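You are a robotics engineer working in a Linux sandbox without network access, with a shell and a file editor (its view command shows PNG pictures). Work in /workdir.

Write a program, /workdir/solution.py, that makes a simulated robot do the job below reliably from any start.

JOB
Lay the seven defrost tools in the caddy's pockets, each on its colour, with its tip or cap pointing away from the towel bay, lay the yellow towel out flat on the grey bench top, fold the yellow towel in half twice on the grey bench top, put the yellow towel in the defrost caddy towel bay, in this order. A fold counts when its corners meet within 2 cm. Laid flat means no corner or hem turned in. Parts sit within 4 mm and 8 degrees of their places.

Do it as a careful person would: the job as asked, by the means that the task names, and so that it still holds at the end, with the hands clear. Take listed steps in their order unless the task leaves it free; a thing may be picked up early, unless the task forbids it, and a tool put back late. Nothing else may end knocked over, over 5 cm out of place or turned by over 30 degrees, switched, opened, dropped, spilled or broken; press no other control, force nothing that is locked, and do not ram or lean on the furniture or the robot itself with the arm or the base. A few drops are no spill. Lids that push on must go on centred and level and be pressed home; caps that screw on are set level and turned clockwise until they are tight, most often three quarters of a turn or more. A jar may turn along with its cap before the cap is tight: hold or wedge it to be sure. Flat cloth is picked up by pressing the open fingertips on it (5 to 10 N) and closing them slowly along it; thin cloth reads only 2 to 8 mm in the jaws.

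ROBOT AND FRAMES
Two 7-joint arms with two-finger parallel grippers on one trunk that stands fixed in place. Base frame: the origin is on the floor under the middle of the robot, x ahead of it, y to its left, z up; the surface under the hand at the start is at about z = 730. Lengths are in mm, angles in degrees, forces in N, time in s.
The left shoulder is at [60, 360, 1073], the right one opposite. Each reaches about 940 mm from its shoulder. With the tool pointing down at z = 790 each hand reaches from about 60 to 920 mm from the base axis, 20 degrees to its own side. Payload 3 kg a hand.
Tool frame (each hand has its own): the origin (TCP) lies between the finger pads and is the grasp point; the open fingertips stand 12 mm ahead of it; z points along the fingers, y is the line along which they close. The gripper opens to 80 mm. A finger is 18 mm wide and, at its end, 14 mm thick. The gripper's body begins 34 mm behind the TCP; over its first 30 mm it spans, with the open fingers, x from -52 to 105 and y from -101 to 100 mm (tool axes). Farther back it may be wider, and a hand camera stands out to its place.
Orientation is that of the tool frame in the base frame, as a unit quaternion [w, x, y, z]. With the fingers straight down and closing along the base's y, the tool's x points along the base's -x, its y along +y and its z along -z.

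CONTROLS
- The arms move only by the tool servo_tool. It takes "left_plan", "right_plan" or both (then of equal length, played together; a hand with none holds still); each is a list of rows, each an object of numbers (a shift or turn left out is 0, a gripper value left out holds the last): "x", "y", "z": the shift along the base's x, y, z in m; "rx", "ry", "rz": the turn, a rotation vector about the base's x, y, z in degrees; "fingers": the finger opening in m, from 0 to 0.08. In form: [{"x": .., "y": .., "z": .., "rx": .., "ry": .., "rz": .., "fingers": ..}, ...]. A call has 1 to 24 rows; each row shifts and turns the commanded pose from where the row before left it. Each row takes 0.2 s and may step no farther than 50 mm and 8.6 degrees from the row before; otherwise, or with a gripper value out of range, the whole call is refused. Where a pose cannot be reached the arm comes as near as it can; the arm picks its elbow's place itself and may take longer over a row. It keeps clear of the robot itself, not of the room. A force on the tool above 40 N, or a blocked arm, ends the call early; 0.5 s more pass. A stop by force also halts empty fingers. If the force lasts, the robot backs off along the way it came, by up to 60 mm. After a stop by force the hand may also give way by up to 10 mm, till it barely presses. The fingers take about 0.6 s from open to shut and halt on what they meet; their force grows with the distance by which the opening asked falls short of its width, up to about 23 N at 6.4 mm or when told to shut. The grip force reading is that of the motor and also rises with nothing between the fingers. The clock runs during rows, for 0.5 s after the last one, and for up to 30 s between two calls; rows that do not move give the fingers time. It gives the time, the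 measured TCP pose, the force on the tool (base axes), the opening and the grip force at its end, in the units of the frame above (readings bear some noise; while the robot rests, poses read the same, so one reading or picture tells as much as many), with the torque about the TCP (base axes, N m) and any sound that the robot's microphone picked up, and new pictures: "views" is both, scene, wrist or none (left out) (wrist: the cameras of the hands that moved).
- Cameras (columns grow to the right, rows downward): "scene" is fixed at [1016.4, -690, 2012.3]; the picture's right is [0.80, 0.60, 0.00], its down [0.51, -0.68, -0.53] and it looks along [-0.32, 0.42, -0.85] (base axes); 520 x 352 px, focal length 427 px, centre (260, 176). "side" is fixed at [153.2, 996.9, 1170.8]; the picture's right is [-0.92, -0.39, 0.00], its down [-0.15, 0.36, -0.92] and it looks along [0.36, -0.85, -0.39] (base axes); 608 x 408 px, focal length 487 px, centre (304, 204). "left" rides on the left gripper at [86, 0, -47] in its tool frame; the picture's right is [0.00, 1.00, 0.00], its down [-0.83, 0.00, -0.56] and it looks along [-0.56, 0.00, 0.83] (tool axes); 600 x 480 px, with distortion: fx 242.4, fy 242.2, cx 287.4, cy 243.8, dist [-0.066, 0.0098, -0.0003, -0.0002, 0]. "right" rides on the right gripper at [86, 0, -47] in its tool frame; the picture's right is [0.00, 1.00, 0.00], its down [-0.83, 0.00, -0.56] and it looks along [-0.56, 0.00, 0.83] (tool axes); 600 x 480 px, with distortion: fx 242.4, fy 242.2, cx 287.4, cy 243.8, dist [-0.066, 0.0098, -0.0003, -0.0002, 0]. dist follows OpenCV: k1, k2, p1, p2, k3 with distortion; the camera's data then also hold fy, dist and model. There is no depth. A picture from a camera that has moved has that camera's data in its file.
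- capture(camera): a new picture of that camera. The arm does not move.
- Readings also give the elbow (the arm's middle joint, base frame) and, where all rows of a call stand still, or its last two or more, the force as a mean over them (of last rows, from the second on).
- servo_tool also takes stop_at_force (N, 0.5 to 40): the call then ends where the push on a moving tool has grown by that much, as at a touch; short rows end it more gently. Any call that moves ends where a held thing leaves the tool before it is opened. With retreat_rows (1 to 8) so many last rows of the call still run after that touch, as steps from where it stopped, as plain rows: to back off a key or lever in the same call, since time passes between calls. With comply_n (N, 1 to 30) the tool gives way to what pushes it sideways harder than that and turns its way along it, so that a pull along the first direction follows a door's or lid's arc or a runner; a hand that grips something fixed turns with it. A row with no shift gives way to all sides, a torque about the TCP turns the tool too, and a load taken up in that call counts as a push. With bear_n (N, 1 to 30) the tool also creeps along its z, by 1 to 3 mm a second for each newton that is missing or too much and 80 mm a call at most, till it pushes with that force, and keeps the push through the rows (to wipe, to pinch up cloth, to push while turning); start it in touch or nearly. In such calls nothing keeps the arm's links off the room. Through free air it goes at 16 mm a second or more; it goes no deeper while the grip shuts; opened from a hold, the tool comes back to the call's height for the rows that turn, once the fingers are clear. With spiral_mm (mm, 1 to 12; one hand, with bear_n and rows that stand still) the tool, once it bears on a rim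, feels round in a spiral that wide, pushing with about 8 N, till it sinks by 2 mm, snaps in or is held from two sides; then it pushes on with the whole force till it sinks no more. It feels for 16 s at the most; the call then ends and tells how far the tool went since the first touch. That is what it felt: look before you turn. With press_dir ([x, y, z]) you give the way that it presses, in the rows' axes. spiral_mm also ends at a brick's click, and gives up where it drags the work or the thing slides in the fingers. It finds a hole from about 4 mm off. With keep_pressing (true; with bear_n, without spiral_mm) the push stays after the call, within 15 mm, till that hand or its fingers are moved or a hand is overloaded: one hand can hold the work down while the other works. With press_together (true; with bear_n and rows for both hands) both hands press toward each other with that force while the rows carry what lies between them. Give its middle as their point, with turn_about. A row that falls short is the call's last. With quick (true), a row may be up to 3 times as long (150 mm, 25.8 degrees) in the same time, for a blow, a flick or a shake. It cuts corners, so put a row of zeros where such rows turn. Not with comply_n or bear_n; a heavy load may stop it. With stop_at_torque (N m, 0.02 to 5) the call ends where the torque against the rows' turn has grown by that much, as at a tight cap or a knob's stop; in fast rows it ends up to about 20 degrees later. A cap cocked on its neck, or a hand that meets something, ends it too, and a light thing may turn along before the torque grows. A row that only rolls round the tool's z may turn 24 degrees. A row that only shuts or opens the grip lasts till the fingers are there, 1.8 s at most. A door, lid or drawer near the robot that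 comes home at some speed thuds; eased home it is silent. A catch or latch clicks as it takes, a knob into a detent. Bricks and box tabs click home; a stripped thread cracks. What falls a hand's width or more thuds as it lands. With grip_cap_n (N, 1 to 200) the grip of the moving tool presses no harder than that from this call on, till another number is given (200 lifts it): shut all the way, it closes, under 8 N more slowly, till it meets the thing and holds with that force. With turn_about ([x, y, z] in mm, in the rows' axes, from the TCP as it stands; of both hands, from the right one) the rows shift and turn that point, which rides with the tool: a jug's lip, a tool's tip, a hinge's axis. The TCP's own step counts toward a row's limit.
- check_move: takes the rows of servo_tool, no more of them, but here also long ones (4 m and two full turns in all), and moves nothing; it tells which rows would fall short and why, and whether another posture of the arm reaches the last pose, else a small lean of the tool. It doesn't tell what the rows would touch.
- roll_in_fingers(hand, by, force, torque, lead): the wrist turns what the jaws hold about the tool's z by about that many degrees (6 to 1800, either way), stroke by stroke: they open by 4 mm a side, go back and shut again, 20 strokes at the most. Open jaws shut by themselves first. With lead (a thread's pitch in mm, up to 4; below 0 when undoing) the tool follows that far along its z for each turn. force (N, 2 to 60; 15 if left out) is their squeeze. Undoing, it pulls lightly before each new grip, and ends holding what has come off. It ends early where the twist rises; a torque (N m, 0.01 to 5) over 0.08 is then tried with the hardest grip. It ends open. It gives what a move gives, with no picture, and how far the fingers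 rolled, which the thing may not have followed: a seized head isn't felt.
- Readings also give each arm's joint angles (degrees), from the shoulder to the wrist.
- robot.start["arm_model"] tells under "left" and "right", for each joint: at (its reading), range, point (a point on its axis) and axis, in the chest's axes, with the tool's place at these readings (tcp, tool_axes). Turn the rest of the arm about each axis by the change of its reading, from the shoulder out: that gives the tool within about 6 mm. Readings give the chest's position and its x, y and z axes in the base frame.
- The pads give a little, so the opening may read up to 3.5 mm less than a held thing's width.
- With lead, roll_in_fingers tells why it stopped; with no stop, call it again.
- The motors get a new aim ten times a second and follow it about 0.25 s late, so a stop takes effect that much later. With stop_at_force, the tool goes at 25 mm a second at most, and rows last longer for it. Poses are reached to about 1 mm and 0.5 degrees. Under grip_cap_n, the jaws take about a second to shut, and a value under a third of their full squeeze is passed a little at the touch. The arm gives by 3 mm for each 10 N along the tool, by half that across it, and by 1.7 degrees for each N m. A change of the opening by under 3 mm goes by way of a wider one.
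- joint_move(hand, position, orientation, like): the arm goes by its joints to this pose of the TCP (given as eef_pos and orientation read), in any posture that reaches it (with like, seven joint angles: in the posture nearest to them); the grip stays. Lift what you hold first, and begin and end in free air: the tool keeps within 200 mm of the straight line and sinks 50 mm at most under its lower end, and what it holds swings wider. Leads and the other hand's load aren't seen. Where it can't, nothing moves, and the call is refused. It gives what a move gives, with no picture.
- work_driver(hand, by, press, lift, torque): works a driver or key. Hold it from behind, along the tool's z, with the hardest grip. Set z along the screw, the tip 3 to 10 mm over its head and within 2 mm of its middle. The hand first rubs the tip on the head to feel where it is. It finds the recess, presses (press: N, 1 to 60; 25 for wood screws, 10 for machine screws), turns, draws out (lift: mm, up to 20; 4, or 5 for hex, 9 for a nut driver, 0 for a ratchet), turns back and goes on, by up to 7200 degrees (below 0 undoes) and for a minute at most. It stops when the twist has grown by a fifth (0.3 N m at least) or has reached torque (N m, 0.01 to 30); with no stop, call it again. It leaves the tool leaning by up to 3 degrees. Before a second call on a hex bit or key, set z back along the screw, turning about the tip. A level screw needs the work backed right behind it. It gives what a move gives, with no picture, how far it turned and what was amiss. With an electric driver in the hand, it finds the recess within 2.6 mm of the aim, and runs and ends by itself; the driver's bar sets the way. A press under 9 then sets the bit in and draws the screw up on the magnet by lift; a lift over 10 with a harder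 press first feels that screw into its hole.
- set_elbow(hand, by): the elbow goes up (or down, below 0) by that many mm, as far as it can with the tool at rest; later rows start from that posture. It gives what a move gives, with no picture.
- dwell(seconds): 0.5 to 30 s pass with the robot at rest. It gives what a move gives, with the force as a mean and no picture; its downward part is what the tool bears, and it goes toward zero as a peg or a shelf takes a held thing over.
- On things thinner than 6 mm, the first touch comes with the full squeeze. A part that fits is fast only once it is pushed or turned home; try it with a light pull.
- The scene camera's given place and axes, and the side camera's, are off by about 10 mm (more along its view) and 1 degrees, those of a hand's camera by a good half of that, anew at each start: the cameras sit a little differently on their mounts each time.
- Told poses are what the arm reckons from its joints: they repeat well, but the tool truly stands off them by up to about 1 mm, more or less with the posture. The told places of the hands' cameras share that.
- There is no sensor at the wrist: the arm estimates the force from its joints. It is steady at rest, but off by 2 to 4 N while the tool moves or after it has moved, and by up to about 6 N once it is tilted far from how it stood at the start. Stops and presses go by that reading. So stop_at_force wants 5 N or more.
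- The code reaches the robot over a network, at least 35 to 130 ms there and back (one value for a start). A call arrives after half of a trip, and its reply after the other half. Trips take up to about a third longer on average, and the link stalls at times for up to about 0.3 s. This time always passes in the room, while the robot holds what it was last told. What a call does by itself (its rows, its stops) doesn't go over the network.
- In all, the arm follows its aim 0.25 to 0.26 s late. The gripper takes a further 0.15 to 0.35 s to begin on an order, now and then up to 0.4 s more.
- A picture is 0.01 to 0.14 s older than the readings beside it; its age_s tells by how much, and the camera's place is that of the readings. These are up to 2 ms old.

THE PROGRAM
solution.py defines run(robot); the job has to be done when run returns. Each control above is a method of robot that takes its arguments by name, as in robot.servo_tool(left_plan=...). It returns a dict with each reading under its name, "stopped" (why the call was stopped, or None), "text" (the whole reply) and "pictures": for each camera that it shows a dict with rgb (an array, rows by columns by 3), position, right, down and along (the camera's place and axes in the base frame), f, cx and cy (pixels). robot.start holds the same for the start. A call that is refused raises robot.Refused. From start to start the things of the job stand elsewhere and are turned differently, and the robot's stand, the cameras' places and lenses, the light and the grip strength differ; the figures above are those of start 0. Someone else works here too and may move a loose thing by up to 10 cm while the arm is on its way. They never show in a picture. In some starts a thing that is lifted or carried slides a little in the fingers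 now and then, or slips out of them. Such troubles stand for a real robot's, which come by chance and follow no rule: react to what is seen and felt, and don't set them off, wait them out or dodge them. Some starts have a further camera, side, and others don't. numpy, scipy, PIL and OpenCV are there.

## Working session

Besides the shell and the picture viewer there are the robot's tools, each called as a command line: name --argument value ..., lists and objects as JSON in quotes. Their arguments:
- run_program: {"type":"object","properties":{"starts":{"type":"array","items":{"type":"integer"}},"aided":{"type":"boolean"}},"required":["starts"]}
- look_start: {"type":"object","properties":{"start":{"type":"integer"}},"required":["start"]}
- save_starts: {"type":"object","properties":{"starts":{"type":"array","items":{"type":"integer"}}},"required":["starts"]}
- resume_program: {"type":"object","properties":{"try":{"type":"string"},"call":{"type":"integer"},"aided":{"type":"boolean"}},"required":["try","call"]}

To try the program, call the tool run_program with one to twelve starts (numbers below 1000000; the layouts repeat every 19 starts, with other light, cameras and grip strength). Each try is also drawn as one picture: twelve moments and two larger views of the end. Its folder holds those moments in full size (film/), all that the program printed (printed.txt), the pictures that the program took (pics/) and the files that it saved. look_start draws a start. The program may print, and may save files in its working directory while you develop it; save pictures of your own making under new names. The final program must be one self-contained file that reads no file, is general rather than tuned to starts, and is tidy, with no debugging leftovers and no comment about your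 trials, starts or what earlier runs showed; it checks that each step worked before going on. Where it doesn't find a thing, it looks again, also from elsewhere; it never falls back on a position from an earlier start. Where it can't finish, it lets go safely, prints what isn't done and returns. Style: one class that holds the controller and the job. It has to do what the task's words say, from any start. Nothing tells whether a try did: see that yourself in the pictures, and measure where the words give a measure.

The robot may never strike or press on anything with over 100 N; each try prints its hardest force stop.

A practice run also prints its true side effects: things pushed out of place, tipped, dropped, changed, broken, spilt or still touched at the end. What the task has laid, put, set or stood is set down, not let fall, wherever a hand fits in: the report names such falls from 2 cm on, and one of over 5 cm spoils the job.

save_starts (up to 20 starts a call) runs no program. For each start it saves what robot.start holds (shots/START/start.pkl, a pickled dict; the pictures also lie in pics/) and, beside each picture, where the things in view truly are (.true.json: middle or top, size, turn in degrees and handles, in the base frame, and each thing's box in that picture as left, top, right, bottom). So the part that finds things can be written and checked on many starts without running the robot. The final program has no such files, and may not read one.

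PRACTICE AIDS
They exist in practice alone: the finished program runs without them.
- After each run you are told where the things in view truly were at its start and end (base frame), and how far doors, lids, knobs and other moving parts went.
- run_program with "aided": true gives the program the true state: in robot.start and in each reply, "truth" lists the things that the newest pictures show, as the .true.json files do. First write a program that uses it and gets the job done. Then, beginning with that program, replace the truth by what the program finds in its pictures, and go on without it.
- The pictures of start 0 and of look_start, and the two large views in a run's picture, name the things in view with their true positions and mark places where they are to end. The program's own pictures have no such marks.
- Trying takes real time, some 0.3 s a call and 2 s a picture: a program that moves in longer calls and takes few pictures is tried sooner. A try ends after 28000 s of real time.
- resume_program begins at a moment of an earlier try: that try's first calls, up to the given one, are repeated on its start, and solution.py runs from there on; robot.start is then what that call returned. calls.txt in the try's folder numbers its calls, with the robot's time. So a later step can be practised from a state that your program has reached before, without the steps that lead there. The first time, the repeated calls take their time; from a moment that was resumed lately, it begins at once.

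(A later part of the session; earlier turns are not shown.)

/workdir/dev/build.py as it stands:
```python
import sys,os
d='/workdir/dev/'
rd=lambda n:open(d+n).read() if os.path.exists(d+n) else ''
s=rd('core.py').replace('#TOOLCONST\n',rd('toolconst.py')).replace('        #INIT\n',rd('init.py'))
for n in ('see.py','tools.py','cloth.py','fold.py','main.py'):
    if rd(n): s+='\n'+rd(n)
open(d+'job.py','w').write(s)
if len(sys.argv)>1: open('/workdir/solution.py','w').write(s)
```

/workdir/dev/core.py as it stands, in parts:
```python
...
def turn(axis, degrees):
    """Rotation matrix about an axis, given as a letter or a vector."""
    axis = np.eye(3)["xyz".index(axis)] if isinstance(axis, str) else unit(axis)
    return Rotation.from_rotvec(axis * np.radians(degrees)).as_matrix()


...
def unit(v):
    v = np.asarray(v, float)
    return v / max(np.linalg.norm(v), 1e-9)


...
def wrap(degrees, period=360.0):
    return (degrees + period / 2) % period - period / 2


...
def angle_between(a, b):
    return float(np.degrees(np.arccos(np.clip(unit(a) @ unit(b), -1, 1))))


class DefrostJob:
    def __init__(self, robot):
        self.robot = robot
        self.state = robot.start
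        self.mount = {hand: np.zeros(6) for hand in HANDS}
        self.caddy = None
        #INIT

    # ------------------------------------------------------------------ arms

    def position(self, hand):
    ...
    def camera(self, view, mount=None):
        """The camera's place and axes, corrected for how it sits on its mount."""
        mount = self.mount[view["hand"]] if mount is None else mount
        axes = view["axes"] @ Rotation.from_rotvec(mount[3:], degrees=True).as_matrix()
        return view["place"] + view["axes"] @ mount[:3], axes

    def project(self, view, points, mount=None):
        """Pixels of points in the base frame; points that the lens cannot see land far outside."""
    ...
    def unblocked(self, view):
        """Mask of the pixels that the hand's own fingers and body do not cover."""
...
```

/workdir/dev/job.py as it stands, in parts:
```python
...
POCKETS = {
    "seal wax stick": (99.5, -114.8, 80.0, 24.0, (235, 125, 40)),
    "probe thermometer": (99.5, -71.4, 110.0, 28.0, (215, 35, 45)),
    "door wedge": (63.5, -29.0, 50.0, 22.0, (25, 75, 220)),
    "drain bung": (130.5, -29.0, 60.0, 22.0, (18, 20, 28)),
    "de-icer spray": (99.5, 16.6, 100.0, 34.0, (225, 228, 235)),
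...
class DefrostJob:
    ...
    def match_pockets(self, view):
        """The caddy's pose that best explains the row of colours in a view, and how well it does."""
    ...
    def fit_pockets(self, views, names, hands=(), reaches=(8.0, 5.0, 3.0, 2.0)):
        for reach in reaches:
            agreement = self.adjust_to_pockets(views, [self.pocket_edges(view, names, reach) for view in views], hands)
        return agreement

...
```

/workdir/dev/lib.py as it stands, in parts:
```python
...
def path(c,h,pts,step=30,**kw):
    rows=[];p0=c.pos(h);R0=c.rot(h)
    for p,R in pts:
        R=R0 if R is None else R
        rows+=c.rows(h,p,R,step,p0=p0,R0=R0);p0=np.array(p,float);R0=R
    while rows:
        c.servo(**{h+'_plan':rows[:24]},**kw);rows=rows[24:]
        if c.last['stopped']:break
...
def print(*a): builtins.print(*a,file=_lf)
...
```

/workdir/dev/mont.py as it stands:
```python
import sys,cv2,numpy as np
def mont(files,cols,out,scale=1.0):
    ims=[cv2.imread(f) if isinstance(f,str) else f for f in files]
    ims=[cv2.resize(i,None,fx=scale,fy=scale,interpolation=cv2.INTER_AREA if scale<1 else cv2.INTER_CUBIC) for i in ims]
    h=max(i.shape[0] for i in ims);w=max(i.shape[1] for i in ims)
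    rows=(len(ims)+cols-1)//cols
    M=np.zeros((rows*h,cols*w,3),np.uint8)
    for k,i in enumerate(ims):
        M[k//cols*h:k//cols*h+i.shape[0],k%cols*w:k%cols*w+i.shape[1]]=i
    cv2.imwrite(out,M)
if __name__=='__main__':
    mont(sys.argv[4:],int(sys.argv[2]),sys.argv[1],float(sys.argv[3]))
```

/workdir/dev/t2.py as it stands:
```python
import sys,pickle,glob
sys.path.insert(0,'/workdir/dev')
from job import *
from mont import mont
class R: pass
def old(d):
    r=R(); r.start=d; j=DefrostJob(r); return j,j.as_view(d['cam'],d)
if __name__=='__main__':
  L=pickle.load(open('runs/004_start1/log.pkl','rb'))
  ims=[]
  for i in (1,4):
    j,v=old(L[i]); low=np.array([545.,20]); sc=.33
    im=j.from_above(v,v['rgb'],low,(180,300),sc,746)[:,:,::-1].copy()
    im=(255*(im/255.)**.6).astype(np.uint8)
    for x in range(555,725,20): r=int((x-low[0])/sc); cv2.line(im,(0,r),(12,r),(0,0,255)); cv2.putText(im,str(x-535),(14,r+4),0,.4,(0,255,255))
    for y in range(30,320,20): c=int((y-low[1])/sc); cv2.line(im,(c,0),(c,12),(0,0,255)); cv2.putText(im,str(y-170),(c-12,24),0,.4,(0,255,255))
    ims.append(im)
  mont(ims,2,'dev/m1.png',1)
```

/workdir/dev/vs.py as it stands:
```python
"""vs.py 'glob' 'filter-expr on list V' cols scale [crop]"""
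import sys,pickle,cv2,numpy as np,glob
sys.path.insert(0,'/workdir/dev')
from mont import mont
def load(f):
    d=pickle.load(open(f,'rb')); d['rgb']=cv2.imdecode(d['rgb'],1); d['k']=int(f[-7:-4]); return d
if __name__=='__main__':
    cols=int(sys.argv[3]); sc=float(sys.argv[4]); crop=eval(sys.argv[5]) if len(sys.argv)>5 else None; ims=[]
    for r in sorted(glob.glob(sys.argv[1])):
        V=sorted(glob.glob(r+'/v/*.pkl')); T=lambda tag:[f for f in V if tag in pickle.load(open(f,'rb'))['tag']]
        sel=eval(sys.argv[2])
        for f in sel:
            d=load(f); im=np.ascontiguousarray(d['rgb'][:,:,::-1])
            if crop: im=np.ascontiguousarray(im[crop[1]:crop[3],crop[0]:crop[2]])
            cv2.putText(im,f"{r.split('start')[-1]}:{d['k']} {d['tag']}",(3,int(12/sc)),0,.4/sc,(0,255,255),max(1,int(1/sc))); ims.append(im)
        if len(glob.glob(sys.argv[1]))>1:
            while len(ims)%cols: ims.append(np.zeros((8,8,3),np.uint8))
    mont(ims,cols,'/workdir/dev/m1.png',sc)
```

```bash
cd /workdir; python3 - <<'E'
import json,glob
N=['frost scraper','seal brush','de-icer spray','drain bung','door wedge','probe thermometer','seal wax stick']
for s in range(10,19):
    T={}
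    for f in glob.glob(f'shots/{s}/pics/*.true.json')+glob.glob(f'shots/{s}/*.true.json'):
        d=json.load(open(f)); d=d if isinstance(d,list) else d.get('things',d)
        for t in d: T[t['name']]=t
    c=T.get('defrost caddy',{}).get('centre',[0,0]); b=T.get('tool board',{}).get('centre',[0,0])
    print(s,'c',int(c[0]),int(c[1]),'b',int(b[0]),int(b[1]),'|',' '.join('%s(%d,%d,%d y%d%s)'%(n.split()[-1][:3] if n!='seal wax stick' else 'wax',*T[n]['centre'],T[n]['yaw'],' T%d'%T[n]['tilt'] if T[n]['tilt'] else '') if n in T else '-' for n in N))
E
python3 dev/vs.py 'runs/024_*' "T('cal')[:1]" 4 0.8
```

```text
10 c 0 0 b 585 465 | scr(615,465,748 y0) bru(415,431,753 y-100) spr(392,539,741 y1) bun(736,508,749 y-57) wed(675,420,750 y0) the(623,636,740 y-71) wax(558,476,748 y-14)
11 c 635 170 b 635 415 | scr(665,415,748 y0) bru(447,418,750 y37 T8) spr(580,412,749 y-31) bun(702,589,741 y153) wed(728,397,750 y-6) the(782,509,746 y-19 T7) wax(527,509,743 y-96 T26)
12 c 485 120 b 485 365 | scr(515,365,748 y0) bru(305,377,752 y-54 T8) spr(398,365,749 y0) bun(624,488,741 y-102) wed(463,488,742 y-19) the(628,365,748 y0) wax(564,315,748 y-4)
13 c 585 120 b 584 371 | scr(614,373,748 y3) bru(446,364,753 y3) spr(485,379,749 y3) bun(536,503,741 y-150) wed(467,521,742 y-139) the(752,447,748 y-95) wax(646,523,740 y171)
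14 c 535 170 b 535 415 | scr(592,561,740 y80) bru(323,454,739 y-9 T90) spr(425,446,749 y6) bun(594,480,749 y92) wed(518,450,750 y103) the(678,415,748 y0) wax(522,344,748 y111)
15 c 635 170 b 635 417 | scr(665,415,748 y-4) bru(496,427,753 y-4) spr(450,423,745 y173 T18) bun(599,434,749 y-13) wed(721,366,750 y-4) the(661,585,740 y119) wax(793,517,744 y177 T6)
16 c 585 170 b 585 415 | scr(721,576,740 y61) bru(593,383,753 y-1) spr(446,385,749 y-31) bun(670,385,749 y129) wed(508,520,745 y44 T24) the(678,463,748 y96) wax(553,415,748 y0)
17 c 585 120 b 585 365 | scr(615,365,748 y0) bru(429,402,753 y6) spr(493,392,749 y174) bun(569,476,740 y-18 T90) wed(737,524,742 y-180) the(726,449,746 y110 T14) wax(381,373,740 y177)
18 c 535 220 b 535 465 | scr(649,404,748 y73) bru(331,458,745 y-2) spr(413,455,749 y-141) bun(659,499,749 y27) wed(583,582,742 y-105) the(412,618,740 y-76) wax(503,465,748 y0)
```

View /workdir/dev/m1.png

```text
read_image /workdir/dev/m1.png failed: ret.returncode=1, ret.stderr=b'convert: the picture is 1920x4608 pixels; each side may be at most 4096\n'
```

```bash
cd /workdir; cat > dev/t9.py <<'E'
import sys,glob,pickle
sys.path.insert(0,'/workdir/dev')
from vs import *
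ims=[]
for r in sorted(glob.glob('runs/024_*')):
    d=load(r+'/v/002.pkl'); im=np.ascontiguousarray(d['rgb'][:340,150:,::-1]); cv2.putText(im,r[5:],(3,14),0,.5,(0,255,255)); ims.append(im)
mont(ims,4,'dev/m1.png',1)
E
python3 dev/t9.py
```

```text
(no output)
```

View /workdir/dev/m1.png

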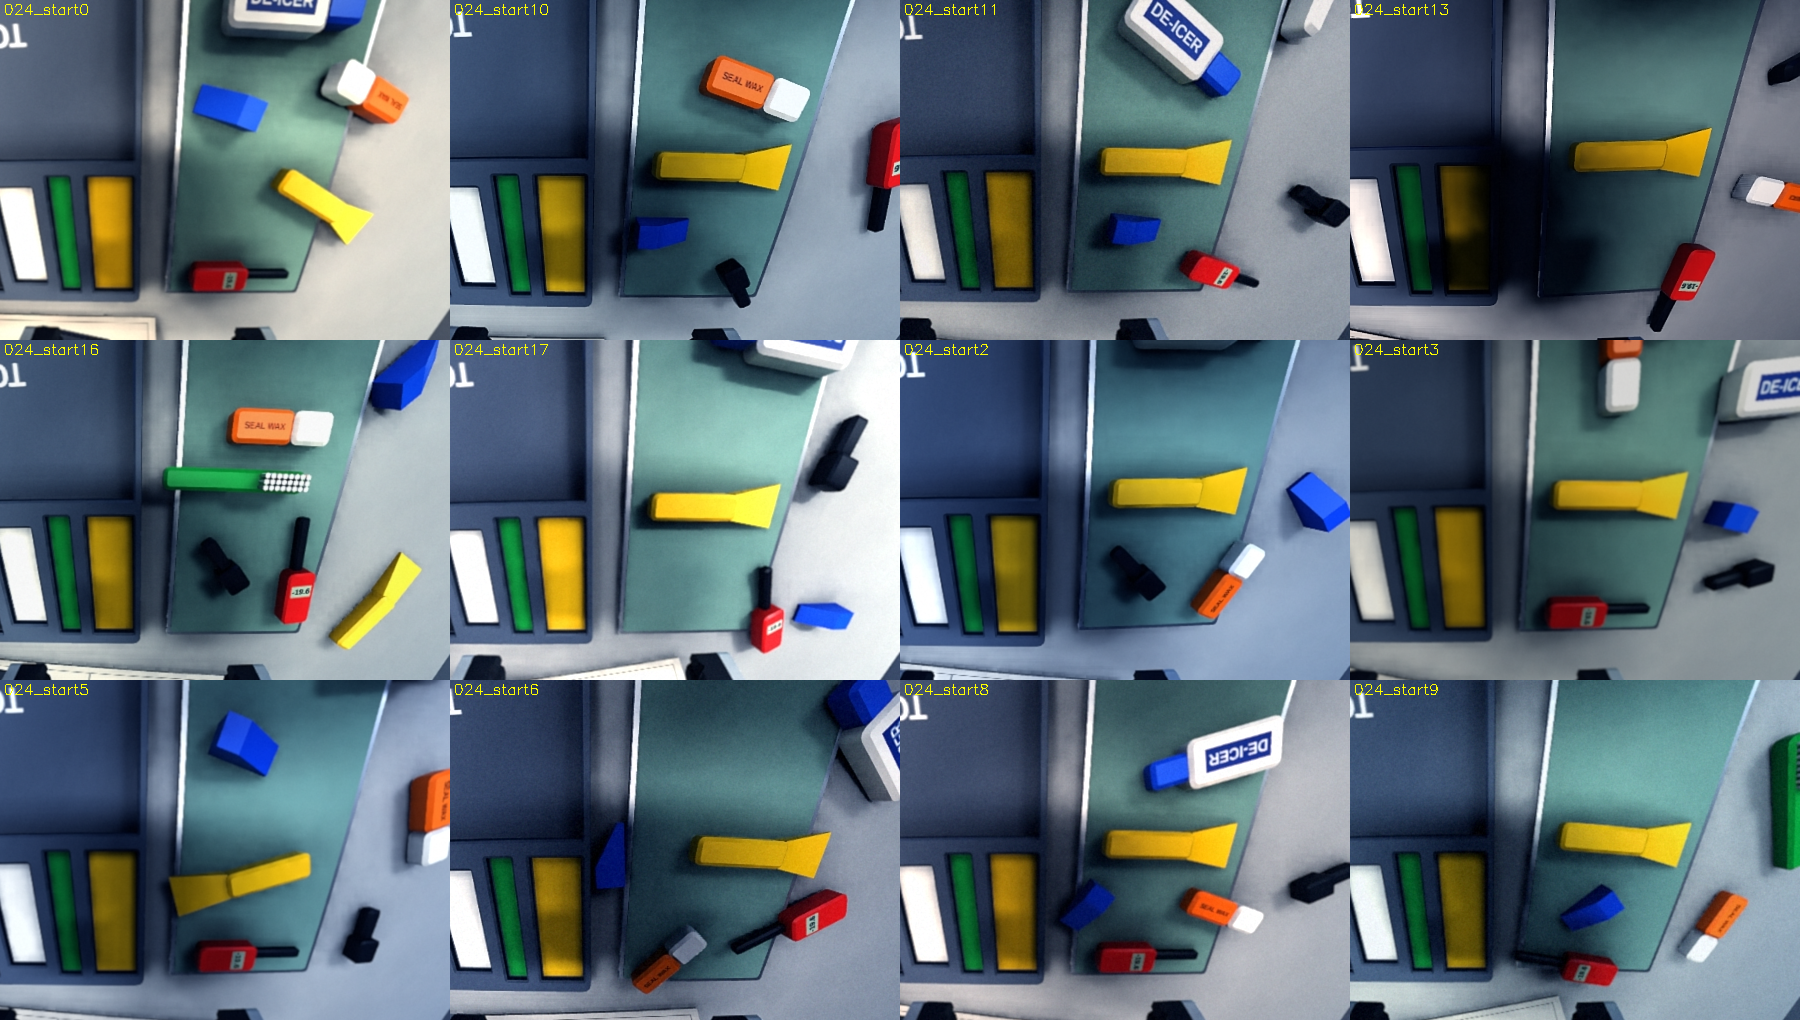

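```bash
cd /workdir; ls runs | tr '\n' ' '; cat > dev/t8.py <<'E'
import sys,pickle
sys.path.insert(0,'/workdir/dev')
from t2 import *
L=pickle.load(open('runs/004_start1/log.pkl','rb'))
V=[old(d) for d in L]
j=V[0][0]
print([(i,d['cam']) for i,d in enumerate(L[:10])])
views=[v for _,v in V[:10] if v['hand']=='left']
ok=[]
for v in views:
    s,c=j.match_pockets(v); print(round(s,2),c)
    if s>.6: ok.append(v)
j.caddy=np.array([535.,170,0]); print(j.fit_pockets(ok,POCKETS,['left']),j.caddy,j.mount)
pickle.dump((j.caddy,j.mount),open('dev/cal1.pkl','wb'))
E
python3 dev/t8.py
```

```text
002_start6 003_start0 004_start1 005_start1 006_start0 006_start2 006_start3 006_start4 007_start0 007_start3 007_start7 007_start9 008_start3 009_start0 009_start12 009_start18 009_start3 009_start7 009_start9 010_start0 010_start3 010_start7 010_start9 011_start7 012_start0 012_start12 012_start18 012_start3 012_start7 012_start9 013_start1 013_start13 013_start15 013_start18 013_start4 013_start7 014_start1 015_start1 016_start1 017_start1 017_start12 017_start15 017_start18 017_start4 017_start7 018_start18 019_start18 020_start18 021_start18 022_start18 023_start18 024_start0 024_start10 024_start11 024_start13 024_start16 024_start17 024_start2 024_start3 024_start5 024_start6 024_start8 024_start9 025_start18 026_start18 [(0, 'left'), (1, 'left'), (2, 'left'), (3, 'left'), (4, 'left'), (5, 'left'), (6, 'left'), (7, 'left'), (8, 'left'), (9, 'left')]
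0.92 [530.5 165.    0. ]
0.9 [530.5 168.    0. ]
0.85 [533.5 168.    0. ]
0.87 [530.5 168.    0. ]
0.87 [533.5 165.    0. ]
0.89 [536.5 168.    0. ]
0.87 [530.5 171.    0. ]
0.85 [527.5 168.    0. ]
0.68 [536.5 168.    0. ]
0.52 [536.5 168.    0. ]
0.9235294117647059 [5.34938345e+02 1.69856690e+02 4.83719293e-02] {'left': array([ 2.20172532,  1.00645133, -6.7572998 , -0.38191912,  0.24802239,
       -0.09214007]), 'right': array([0., 0., 0., 0., 0., 0.])}
```

```bash
cd /workdir; cat > dev/t10.py <<'E'
import sys,pickle
sys.path.insert(0,'/workdir/dev')
from t2 import *
L=pickle.load(open('runs/004_start1/log.pkl','rb'))
cad,mount=pickle.load(open('dev/cal1.pkl','rb'))
N=['frost scraper','seal brush','de-icer spray','drain bung','door wedge','probe thermometer','seal wax stick']
ims=[]
for k,n in enumerate(N):
    for i,mode in ((0,'top'),(1,'side')):
        d=L[10+4*k+i]; j,v=old(d); j.mount=mount
        t=[t for t in d['truth'] if t['name']==n][0]; w,l,h=t['size']
        R=turn('z',t['yaw']+90)@turn('y',t['tilt']); c=np.array(t['centre'])
        sc=.16; xs=np.arange(-66,66,sc); ys=np.arange(24,-24,-sc) if mode=='top' else np.arange(36,-8,-sc)
        X,Y=np.meshgrid(xs,ys)
        cam=R.T@(j.camera(v)[0]-c); 
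        P=np.stack([X,Y,np.full_like(X,h/2)],-1) if mode=='top' else np.stack([X,np.full_like(X,np.sign(cam[1])*(w/2 if k else 11)),Y-h/2],-1)
        px=j.project(v,P@R.T+c).astype(np.float32)
        im=cv2.remap(v['rgb'],px[...,0],px[...,1],cv2.INTER_CUBIC)[:,:,::-1]; im=np.ascontiguousarray((255*(im/255.)**.6).astype(np.uint8))
        for x in range(-60,61,10):
            u=int((x+66)/sc); cv2.putText(im,str(x),(u-10,12),0,.4,(0,0,255))
            for y in range(-20,40,10): cv2.circle(im,(u,int((ys[0]-y)/sc)),1,(255,0,255),-1)
        cv2.putText(im,str(cam.round()),(2,im.shape[0]-5),0,.4,(0,0,255))
        ims.append(im)
mont(ims,2,'dev/m1.png',.9)
E
python3 dev/t10.py
```

```text
(no output)
```

View /workdir/dev/m1.png

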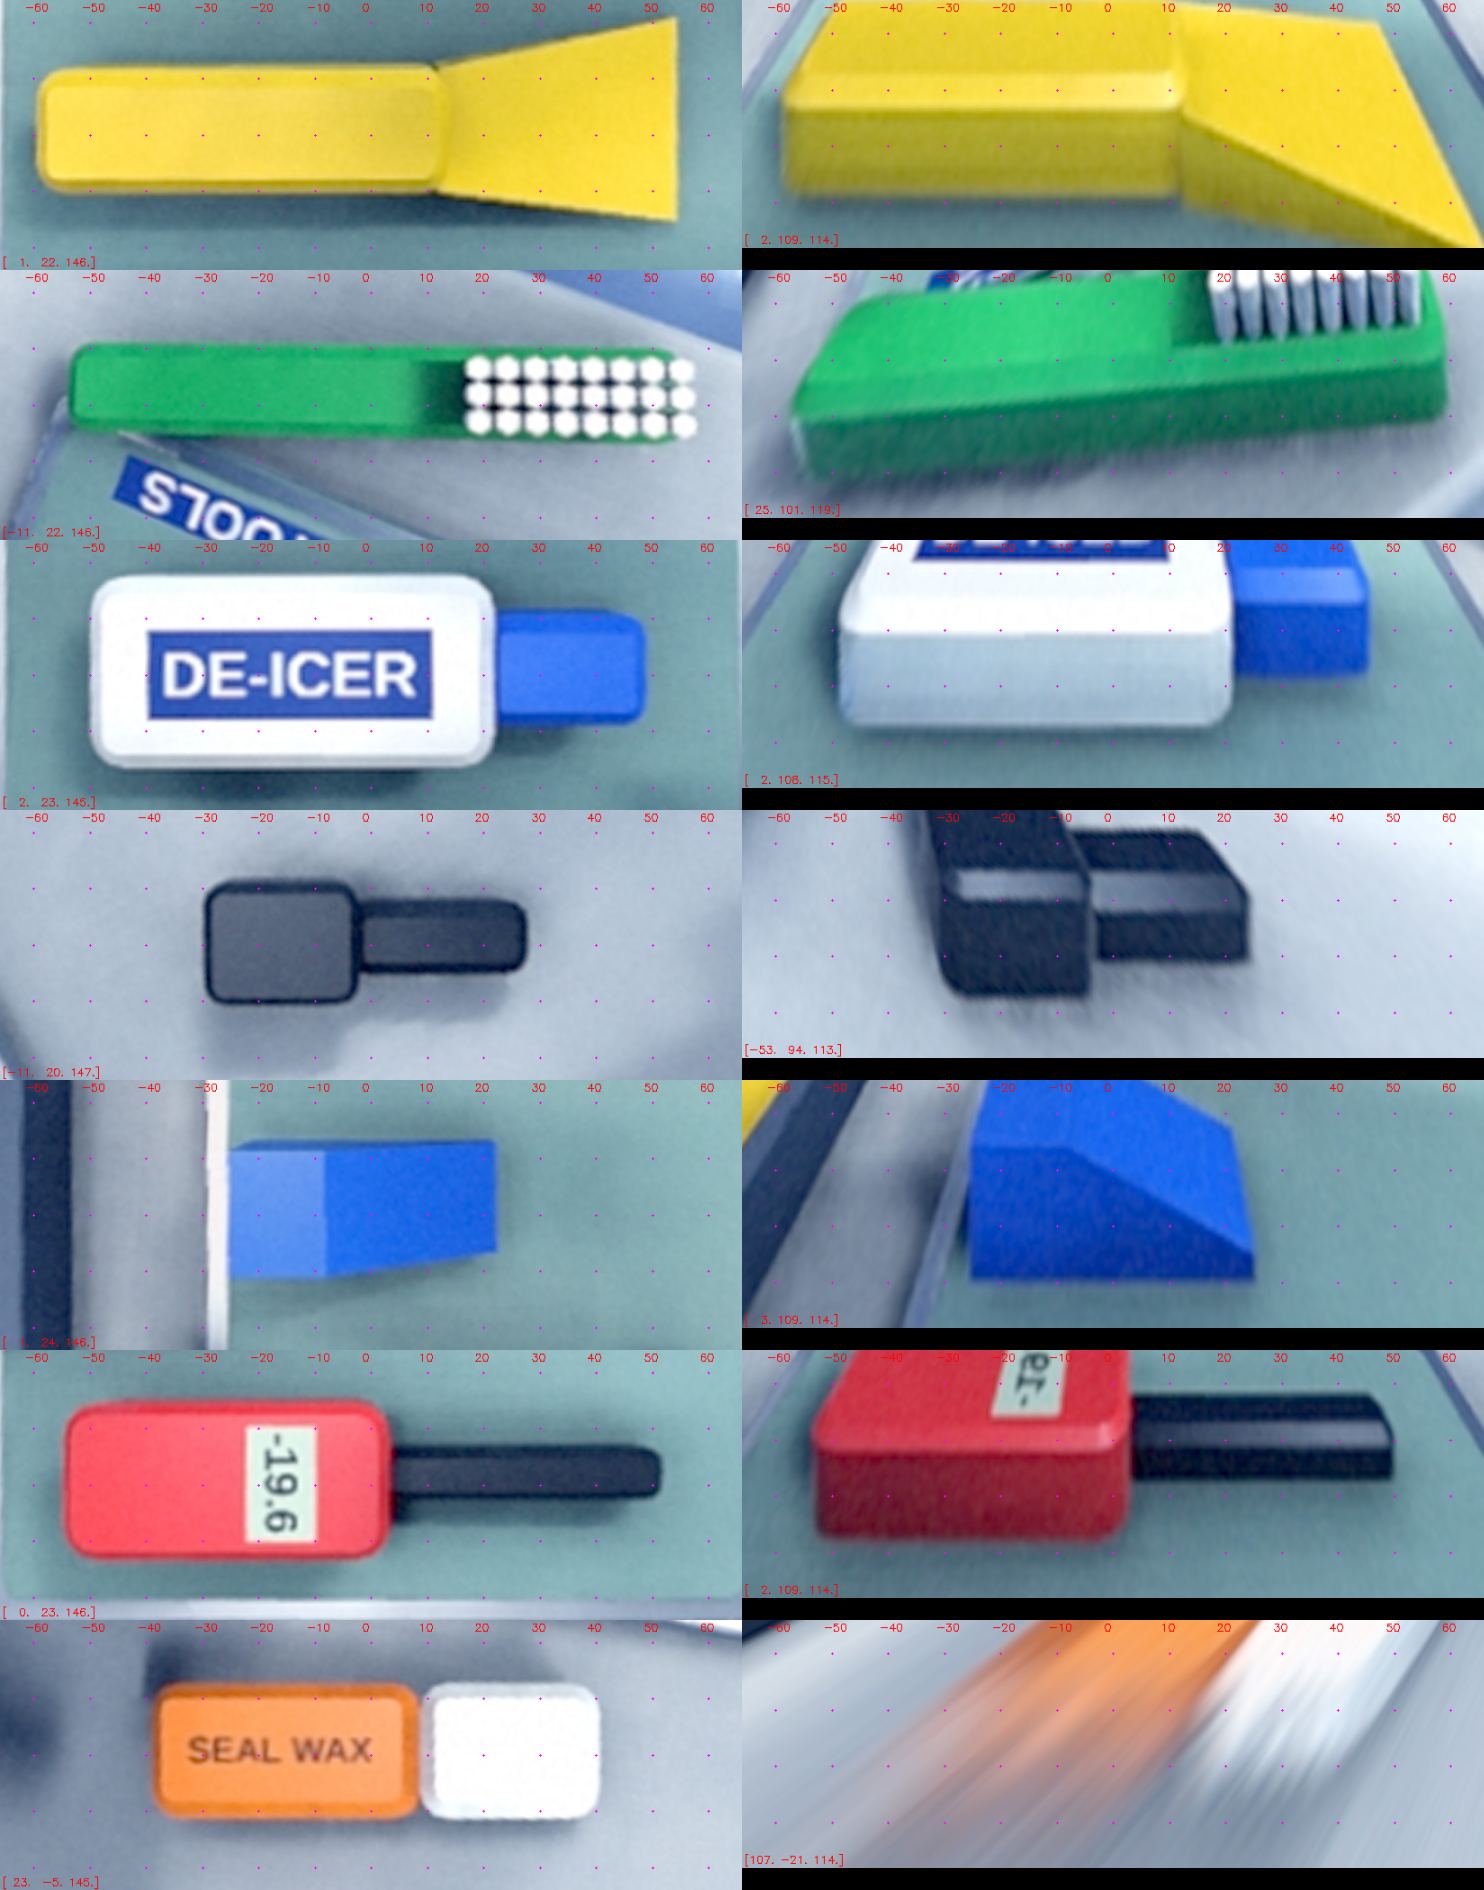

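```bash
cd /workdir/dev; cat > shapes.py <<'E'


def block(start, end, width, height, bevel=2.5):
    """Corners of a box with bevelled edges that lies along x on the plane z = 0."""
    half = np.array([end - start, width, height]) / 2
    signs = np.array(list(np.ndindex(2, 2, 2))) * 2 - 1
    return np.vstack([signs * (half - bevel * (1 - axis)) for axis in np.eye(3)]) + ((start + end) / 2, 0, height / 2)


def taper(*sections):
    """Corners of a body given by its cross sections (x, width, bottom, top)."""
    return np.array([(x, side * width / 2, z) for x, width, *levels in sections for side in (-1, 1) for z in levels], float)


# Each tool's convex parts with their colours, the body first. The tool lies on z = 0 and its tip points along x.
SHAPES = {
    "door wedge": [("blue", taper((-25, 22, 0, 24), (-7.5, 22, 0, 24), (25, 22, 0, 5)))],
    "drain bung": [("black", block(-30, -2, 22, 22)), ("black", block(-2, 30, 13.5, 13.5))],
    "de-icer spray": [("white", block(-50, 22, 34, 22)), ("blue", block(22, 50, 20.5, 18)),
                      ("blue", taper((-39.5, 15.5, 22), (11, 15.5, 22)))],
    "probe thermometer": [("red", block(-55, 3, 28, 20)), ("black", block(3, 55, 10, 10)),
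                          ("white", taper((-22, 20.5, 20), (-9.5, 20.5, 20)))],
    "seal wax stick": [("orange", block(-40, 8, 24, 20)), ("white", block(8, 40, 24, 20))],
    "seal brush": [("green", block(-60, 60, 18, 16)), ("white", taper((16, 14, 16, 30), (56, 14, 16, 30)))],
    "frost scraper": [("yellow", block(-60, 12, 22, 20)), ("yellow", taper((12, 22, 0, 16), (60, 40, 0, 2)))],
}
# Each colour's hue, how far it may stray, and the saturation that tells it from the surroundings.
HUES = {"red": (354.0, 15.0, 0.45), "orange": (23.0, 13.0, 0.45), "yellow": (51.0, 15.0, 0.45),
        "green": (135.0, 28.0, 0.6), "blue": (226.0, 20.0, 0.69)}
E
python3 - <<'E'
s=open('core.py').read()
s=s.replace('''class DefrostJob:
''','''#SHAPES
class DefrostJob:
''').replace('''unit(b), -1, 1))))


#SHAPES
''','''unit(b), -1, 1))))
#SHAPES


''')
open('core.py','w').write(s)
s=open('build.py').read()
s=s.replace(".replace('        #INIT",".replace('#SHAPES\\n',rd('shapes.py')).replace('        #INIT").replace("'see.py','tools.py'","'see.py','seetools.py','tools.py'")
open('build.py','w').write(s)
E
cat > seetools.py <<'E'
    # ----------------------------------------------------- seeing the tools

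    def colour_map(self, view, colour):
        """How surely each pixel has this colour, from 0 to 1; "clear" marks what the hand does not cover."""
        maps = view.setdefault("maps", {})
        if not maps:
            rgb = maps["rgb"] = cv2.GaussianBlur(view["rgb"].astype(np.float32), (0, 0), 0.7)
            maps["hue"], _, maps["value"] = cv2.split(cv2.cvtColor(rgb, cv2.COLOR_RGB2HSV))
            maps["saturation"] = (maps["value"] - rgb.min(2)) / (maps["value"] + 8.0)
            maps["clear"] = (self.unblocked(view) > 0).astype(np.float32)
        if colour not in maps:
            value, saturation = maps["value"], maps["saturation"]
            if colour in HUES:
                hue, stray, least = HUES[colour]
                terms = [(stray - np.abs(wrap(maps["hue"] - hue))) / 8.0, (saturation - least) / 0.16, (value - 30.0) / 16.0]
            elif colour == "black":
                ground = cv2.morphologyEx(value, cv2.MORPH_CLOSE, np.ones((101, 101), np.uint8))
                terms = [(0.47 - value / (ground + 4.0)) / 0.2, (75.0 - value) / 30.0, (34.0 - saturation * value) / 16.0]
            else:
                terms = [(0.3 + 0.2 * (np.abs(maps["hue"] - 218.0) < 22.0) - saturation) / 0.16, (value - 50.0) / 30.0]
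            maps[colour] = np.prod([np.clip(0.5 + term, 0.0, 1.0) for term in terms], axis=0)
        return maps[colour]

    def draw_tool(self, view, name, pose):
        """An image that numbers the tool's parts from 1 where they show, and each part's outline as corners and pixels."""
        place, rotation = pose
        shapes = [corners for _, corners in SHAPES[name]]
        eye = (self.camera(view)[0] - place) @ rotation
        body = shapes[0].max(0) - 0.1
        order = [1] + [2 * np.any((part.min(0) > body) & (eye > part.min(0))) for part in shapes[1:]]
        pixels = self.project(view, np.vstack(shapes) @ rotation.T + place).astype(np.float32)
        pixels = np.split(pixels, np.cumsum([len(part) for part in shapes]))
        image, outlines = np.zeros(view["rgb"].shape[:2], np.uint8), {}
        for index in np.argsort(order, kind="stable"):
            hull = cv2.convexHull(pixels[index], returnPoints=False)[:, 0]
            cv2.fillConvexPoly(image, np.round(8 * pixels[index][hull]).astype(np.int32), int(index) + 1, shift=3)
            outlines[index] = (shapes[index][hull], pixels[index][hull])
        return image, outlines

    def colour_match(self, views, name, pose):
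        """How well the colours agree inside the tool's outline: a sum over the pixels, and the worst share of a colour."""
        hits, counts = {}, {}
        for view in views:
            image, _ = self.draw_tool(view, name, pose)
            x, y, width, height = cv2.boundingRect(image)
            window = np.s_[y:y + height, x:x + width]
            for number, (colour, _) in enumerate(SHAPES[name], 1):
                inside = (image[window] == number) * self.colour_map(view, "clear")[window]
                hits[colour] = hits.get(colour, 0.0) + (inside * self.colour_map(view, colour)[window]).sum()
                counts[colour] = counts.get(colour, 0.0) + inside.sum()
        total = sum(hits[colour] - counts[colour] * (0.9 if colour == "white" else 0.4) for colour in hits)
        return total, min(hits[colour] / (counts[colour] + 1.0) for colour in hits if colour != "white")

    def tool_edges(self, view, name, pose, reach):
        """Points on the tool's outline, the directions across it, how far off the picture's edge lies and how clear it is."""
        image, outlines = self.draw_tool(view, name, pose)
        colours = np.array([""] + [colour for colour, _ in SHAPES[name]])
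        steps = np.arange(-reach - 3.0, reach + 3.01, 0.5)
        found = [(np.zeros((0, 3)), np.zeros((0, 2)), np.zeros(0), np.zeros(0))]
        for index, (corners, pixels) in outlines.items():
            sides = np.roll(pixels, -1, 0) - pixels
            lengths = np.maximum(np.linalg.norm(sides, axis=1), 1e-3)
            marks = np.interp(np.arange(0.0, min(lengths.sum(), 2000.0), 3.0), np.append(0.0, np.cumsum(lengths)),
                              np.arange(len(sides) + 1))
            side = np.minimum(marks.astype(int), len(sides) - 1)
            points = corners[side] + (marks - side)[:, None] * (np.roll(corners, -1, 0) - corners)[side]
            across = (sides[:, ::-1] * (1.0, -1.0) / lengths[:, None])[side]
            centres = self.project(view, points @ pose[1].T + pose[0])
            lines = (centres[:, None] + steps[:, None] * across[:, None]).astype(np.float32)

            def sample(picture, mode=cv2.INTER_LINEAR):
                return cv2.remap(picture, lines[..., 0], lines[..., 1], mode)

            colour, middle = colours[index + 1], len(steps) // 2
            numbers = sample(image, cv2.INTER_NEAREST)
            shown = (numbers[:, middle - 3] == index + 1) & (colours[numbers[:, middle + 4]] != colour)
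            shown &= sample(self.colour_map(view, "clear")).min(1) > 0.5
            own, rgb = sample(self.colour_map(view, colour)), sample(self.colour_map(view, "rgb"))
            rgb = np.sqrt(rgb + 8.0)
            slope = np.linalg.norm(rgb[:, 8:-4] - rgb[:, 4:-8], axis=2)
            inner, outer = own[:, :-12], own[:, 12:]
            clarity = slope * (0.7 * inner if colour == "white" else np.maximum(inner - outer, 0.0) ** 0.5)
            best = (clarity * (1.0 - 0.3 * (steps[6:-6] / reach) ** 2)).argmax(1)
            rows, near = np.arange(len(best))[:, None], np.clip(best[:, None] + np.arange(-2, 3), 0, slope.shape[1] - 1)
            offsets = (steps[6:-6][near] * slope[rows, near] ** 3).sum(1) / (slope[rows, near] ** 3 + 1e-9).sum(1)
            clarity = np.clip(clarity[rows[:, 0], best] - 0.25, 0.0, 1.0)
            found.append((points[shown], across[shown], offsets[shown], clarity[shown]))
        return [np.concatenate(column) for column in zip(*found)]

    def fit_tool(self, views, name, pose, reaches=(10.0, 7.0, 5.0, 3.0, 2.0), spread=(12.0, 12.0, 6.0, 12.0, 8.0, 12.0)):
        """Moves a pose till the tool's outline lies on the edges in the views; also gives the share of it that does.

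        The spread says how far the pose may be off: shifts along and turns about the tool's axes.
        """
        def shifted(base, change):
            return base[0] + base[1] @ change[:3], base[1] @ Rotation.from_rotvec(change[3:], degrees=True).as_matrix()

        total, stiffness, share = np.zeros(6), 4.0 / np.square(spread), 0.0
        for reach in reaches:
            poses = [shifted(pose, change) for change in np.eye(7, 6, -1) * 0.1]
            slopes, offsets, clarity = [], [], []
            for view in views:
                points, across, *edges = self.tool_edges(view, name, pose, reach)
                pixels = self.project(view, np.array([points @ rotation.T + place for place, rotation in poses]))
                slopes.append(((pixels[1:] - pixels[0]) * across).sum(2).T / 0.1)
                offsets.append(edges[0])
                clarity.append(edges[1])
            slopes, offsets, clarity = (np.concatenate(column) for column in (slopes, offsets, clarity))
            if clarity.sum() < 10.0:
                return pose, 0.0
            change = np.zeros(6)
            for scale in (reach, reach / 2, max(reach / 4, 0.8), max(reach / 6, 0.8)):
                weights = clarity / (1.0 + ((offsets - slopes @ change) / scale) ** 2)
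                change = np.linalg.solve((slopes.T * weights) @ slopes + np.diag(stiffness),
                                         (slopes.T * weights) @ offsets - stiffness * total)
            pose, total = shifted(pose, change), total + change
            share = float(np.mean(clarity * np.exp(-0.5 * (offsets - slopes @ change) ** 2)))
        return pose, share
E
python3 build.py; cd ..; cat > dev/t11.py <<'E'
import sys,pickle,time
sys.path.insert(0,'/workdir/dev')
from t2 import *
def tpose(t,roll=0):
    R=turn('z',t['yaw']+90); return np.array(t['centre'])-R@[0,0,t['size'][2]/2],R
def overlay(j,v,n,pose,sc=3,size=(130,100)):
    img,ol=j.draw_tool(v,n,pose); c=np.vstack([p for _,p in ol.values()]); c=((c.min(0)+c.max(0))/2).astype(int)
    M=np.array([[sc,0,sc*(size[0]-c[0])],[0,sc,sc*(size[1]-c[1])]],float)
    im=cv2.warpAffine(np.ascontiguousarray(v['rgb'][:,:,::-1]),M,(int(2*size[0]*sc),int(2*size[1]*sc)),flags=cv2.INTER_CUBIC)
    im=(255*(im/255.)**.7).astype(np.uint8)
    for _,p in ol.values(): cv2.polylines(im,[np.round(16*(p@M[:,:2].T+M[:,2])).astype(np.int32)],True,(255,0,255),1,cv2.LINE_AA,4)
    return im
def rpy(R): return Rotation.from_matrix(R).as_euler('ZYX',degrees=True)
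np.set_printoptions(precision=1,suppress=True,linewidth=200)
if __name__=='__main__':
  L=pickle.load(open('runs/004_start1/log.pkl','rb'))
  cad,mount=pickle.load(open('dev/cal1.pkl','rb'))
  N=['frost scraper','seal brush','de-icer spray','drain bung','door wedge','probe thermometer','seal wax stick']
  ims=[]
  for k,n in enumerate(N):
    j=old(L[0])[0]; j.mount=mount; V=[old(L[10+4*k+i])[1] for i in range(4)]
    t=[t for t in L[10+4*k]['truth'] if t['name']==n][0]; p0=tpose(t)
    j.fit_tool(V,n,p0); t0=time.time(); p,s=j.fit_tool(V,n,p0)
    print(n,p[0]+p[1]@[0,0,t['size'][2]/2]-t['centre'],rpy(p0[1].T@p[1]),round(s,2),j.colour_match(V,n,p),time.time()-t0)
    ims+=[overlay(j,v,n,p,1.9,(125,72)) for v in V]
  mont(ims,4,'dev/m1.png',1)
E
python3 dev/t11.py
```

```text
frost scraper [-0.4 -0.2  0.5] [ 0.4 -1.9  0.3] 0.83 (np.float32(17552.941), np.float32(0.9622931)) 0.022242307662963867
seal brush [-0.6  0.2  1.4] [-0.2  4.3 -6.5] 0.6 (np.float64(5802.684040275354), np.float32(0.8510749)) 0.0227205753326416
de-icer spray [-0.5 -0.1  1.3] [ 0.  -0.6  0.4] 0.83 (np.float64(4928.110269693581), np.float32(0.6686554)) 0.02786564826965332
drain bung [-0.2 -0.   1.3] [ 0.9 -2.2 -1.4] 0.8 (np.float32(5122.7754), np.float32(0.82594174)) 0.017937421798706055
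door wedge [-0.4 -0.3  1. ] [-0.2 -0.1  1.1] 0.92 (np.float32(7348.409), np.float32(0.96194625)) 0.013162612915039062
probe thermometer [-0.6 -0.   1.5] [ 0.3 -0.7 -0.7] 0.77 (np.float64(10103.593654097089), np.float32(0.88052887)) 0.028487205505371094
seal wax stick [-0.4 -1.   0.8] [-0.2 -0.7  0. ] 0.79 (np.float64(5491.038518911613), np.float32(0.87745047)) 0.02172684669494629
```

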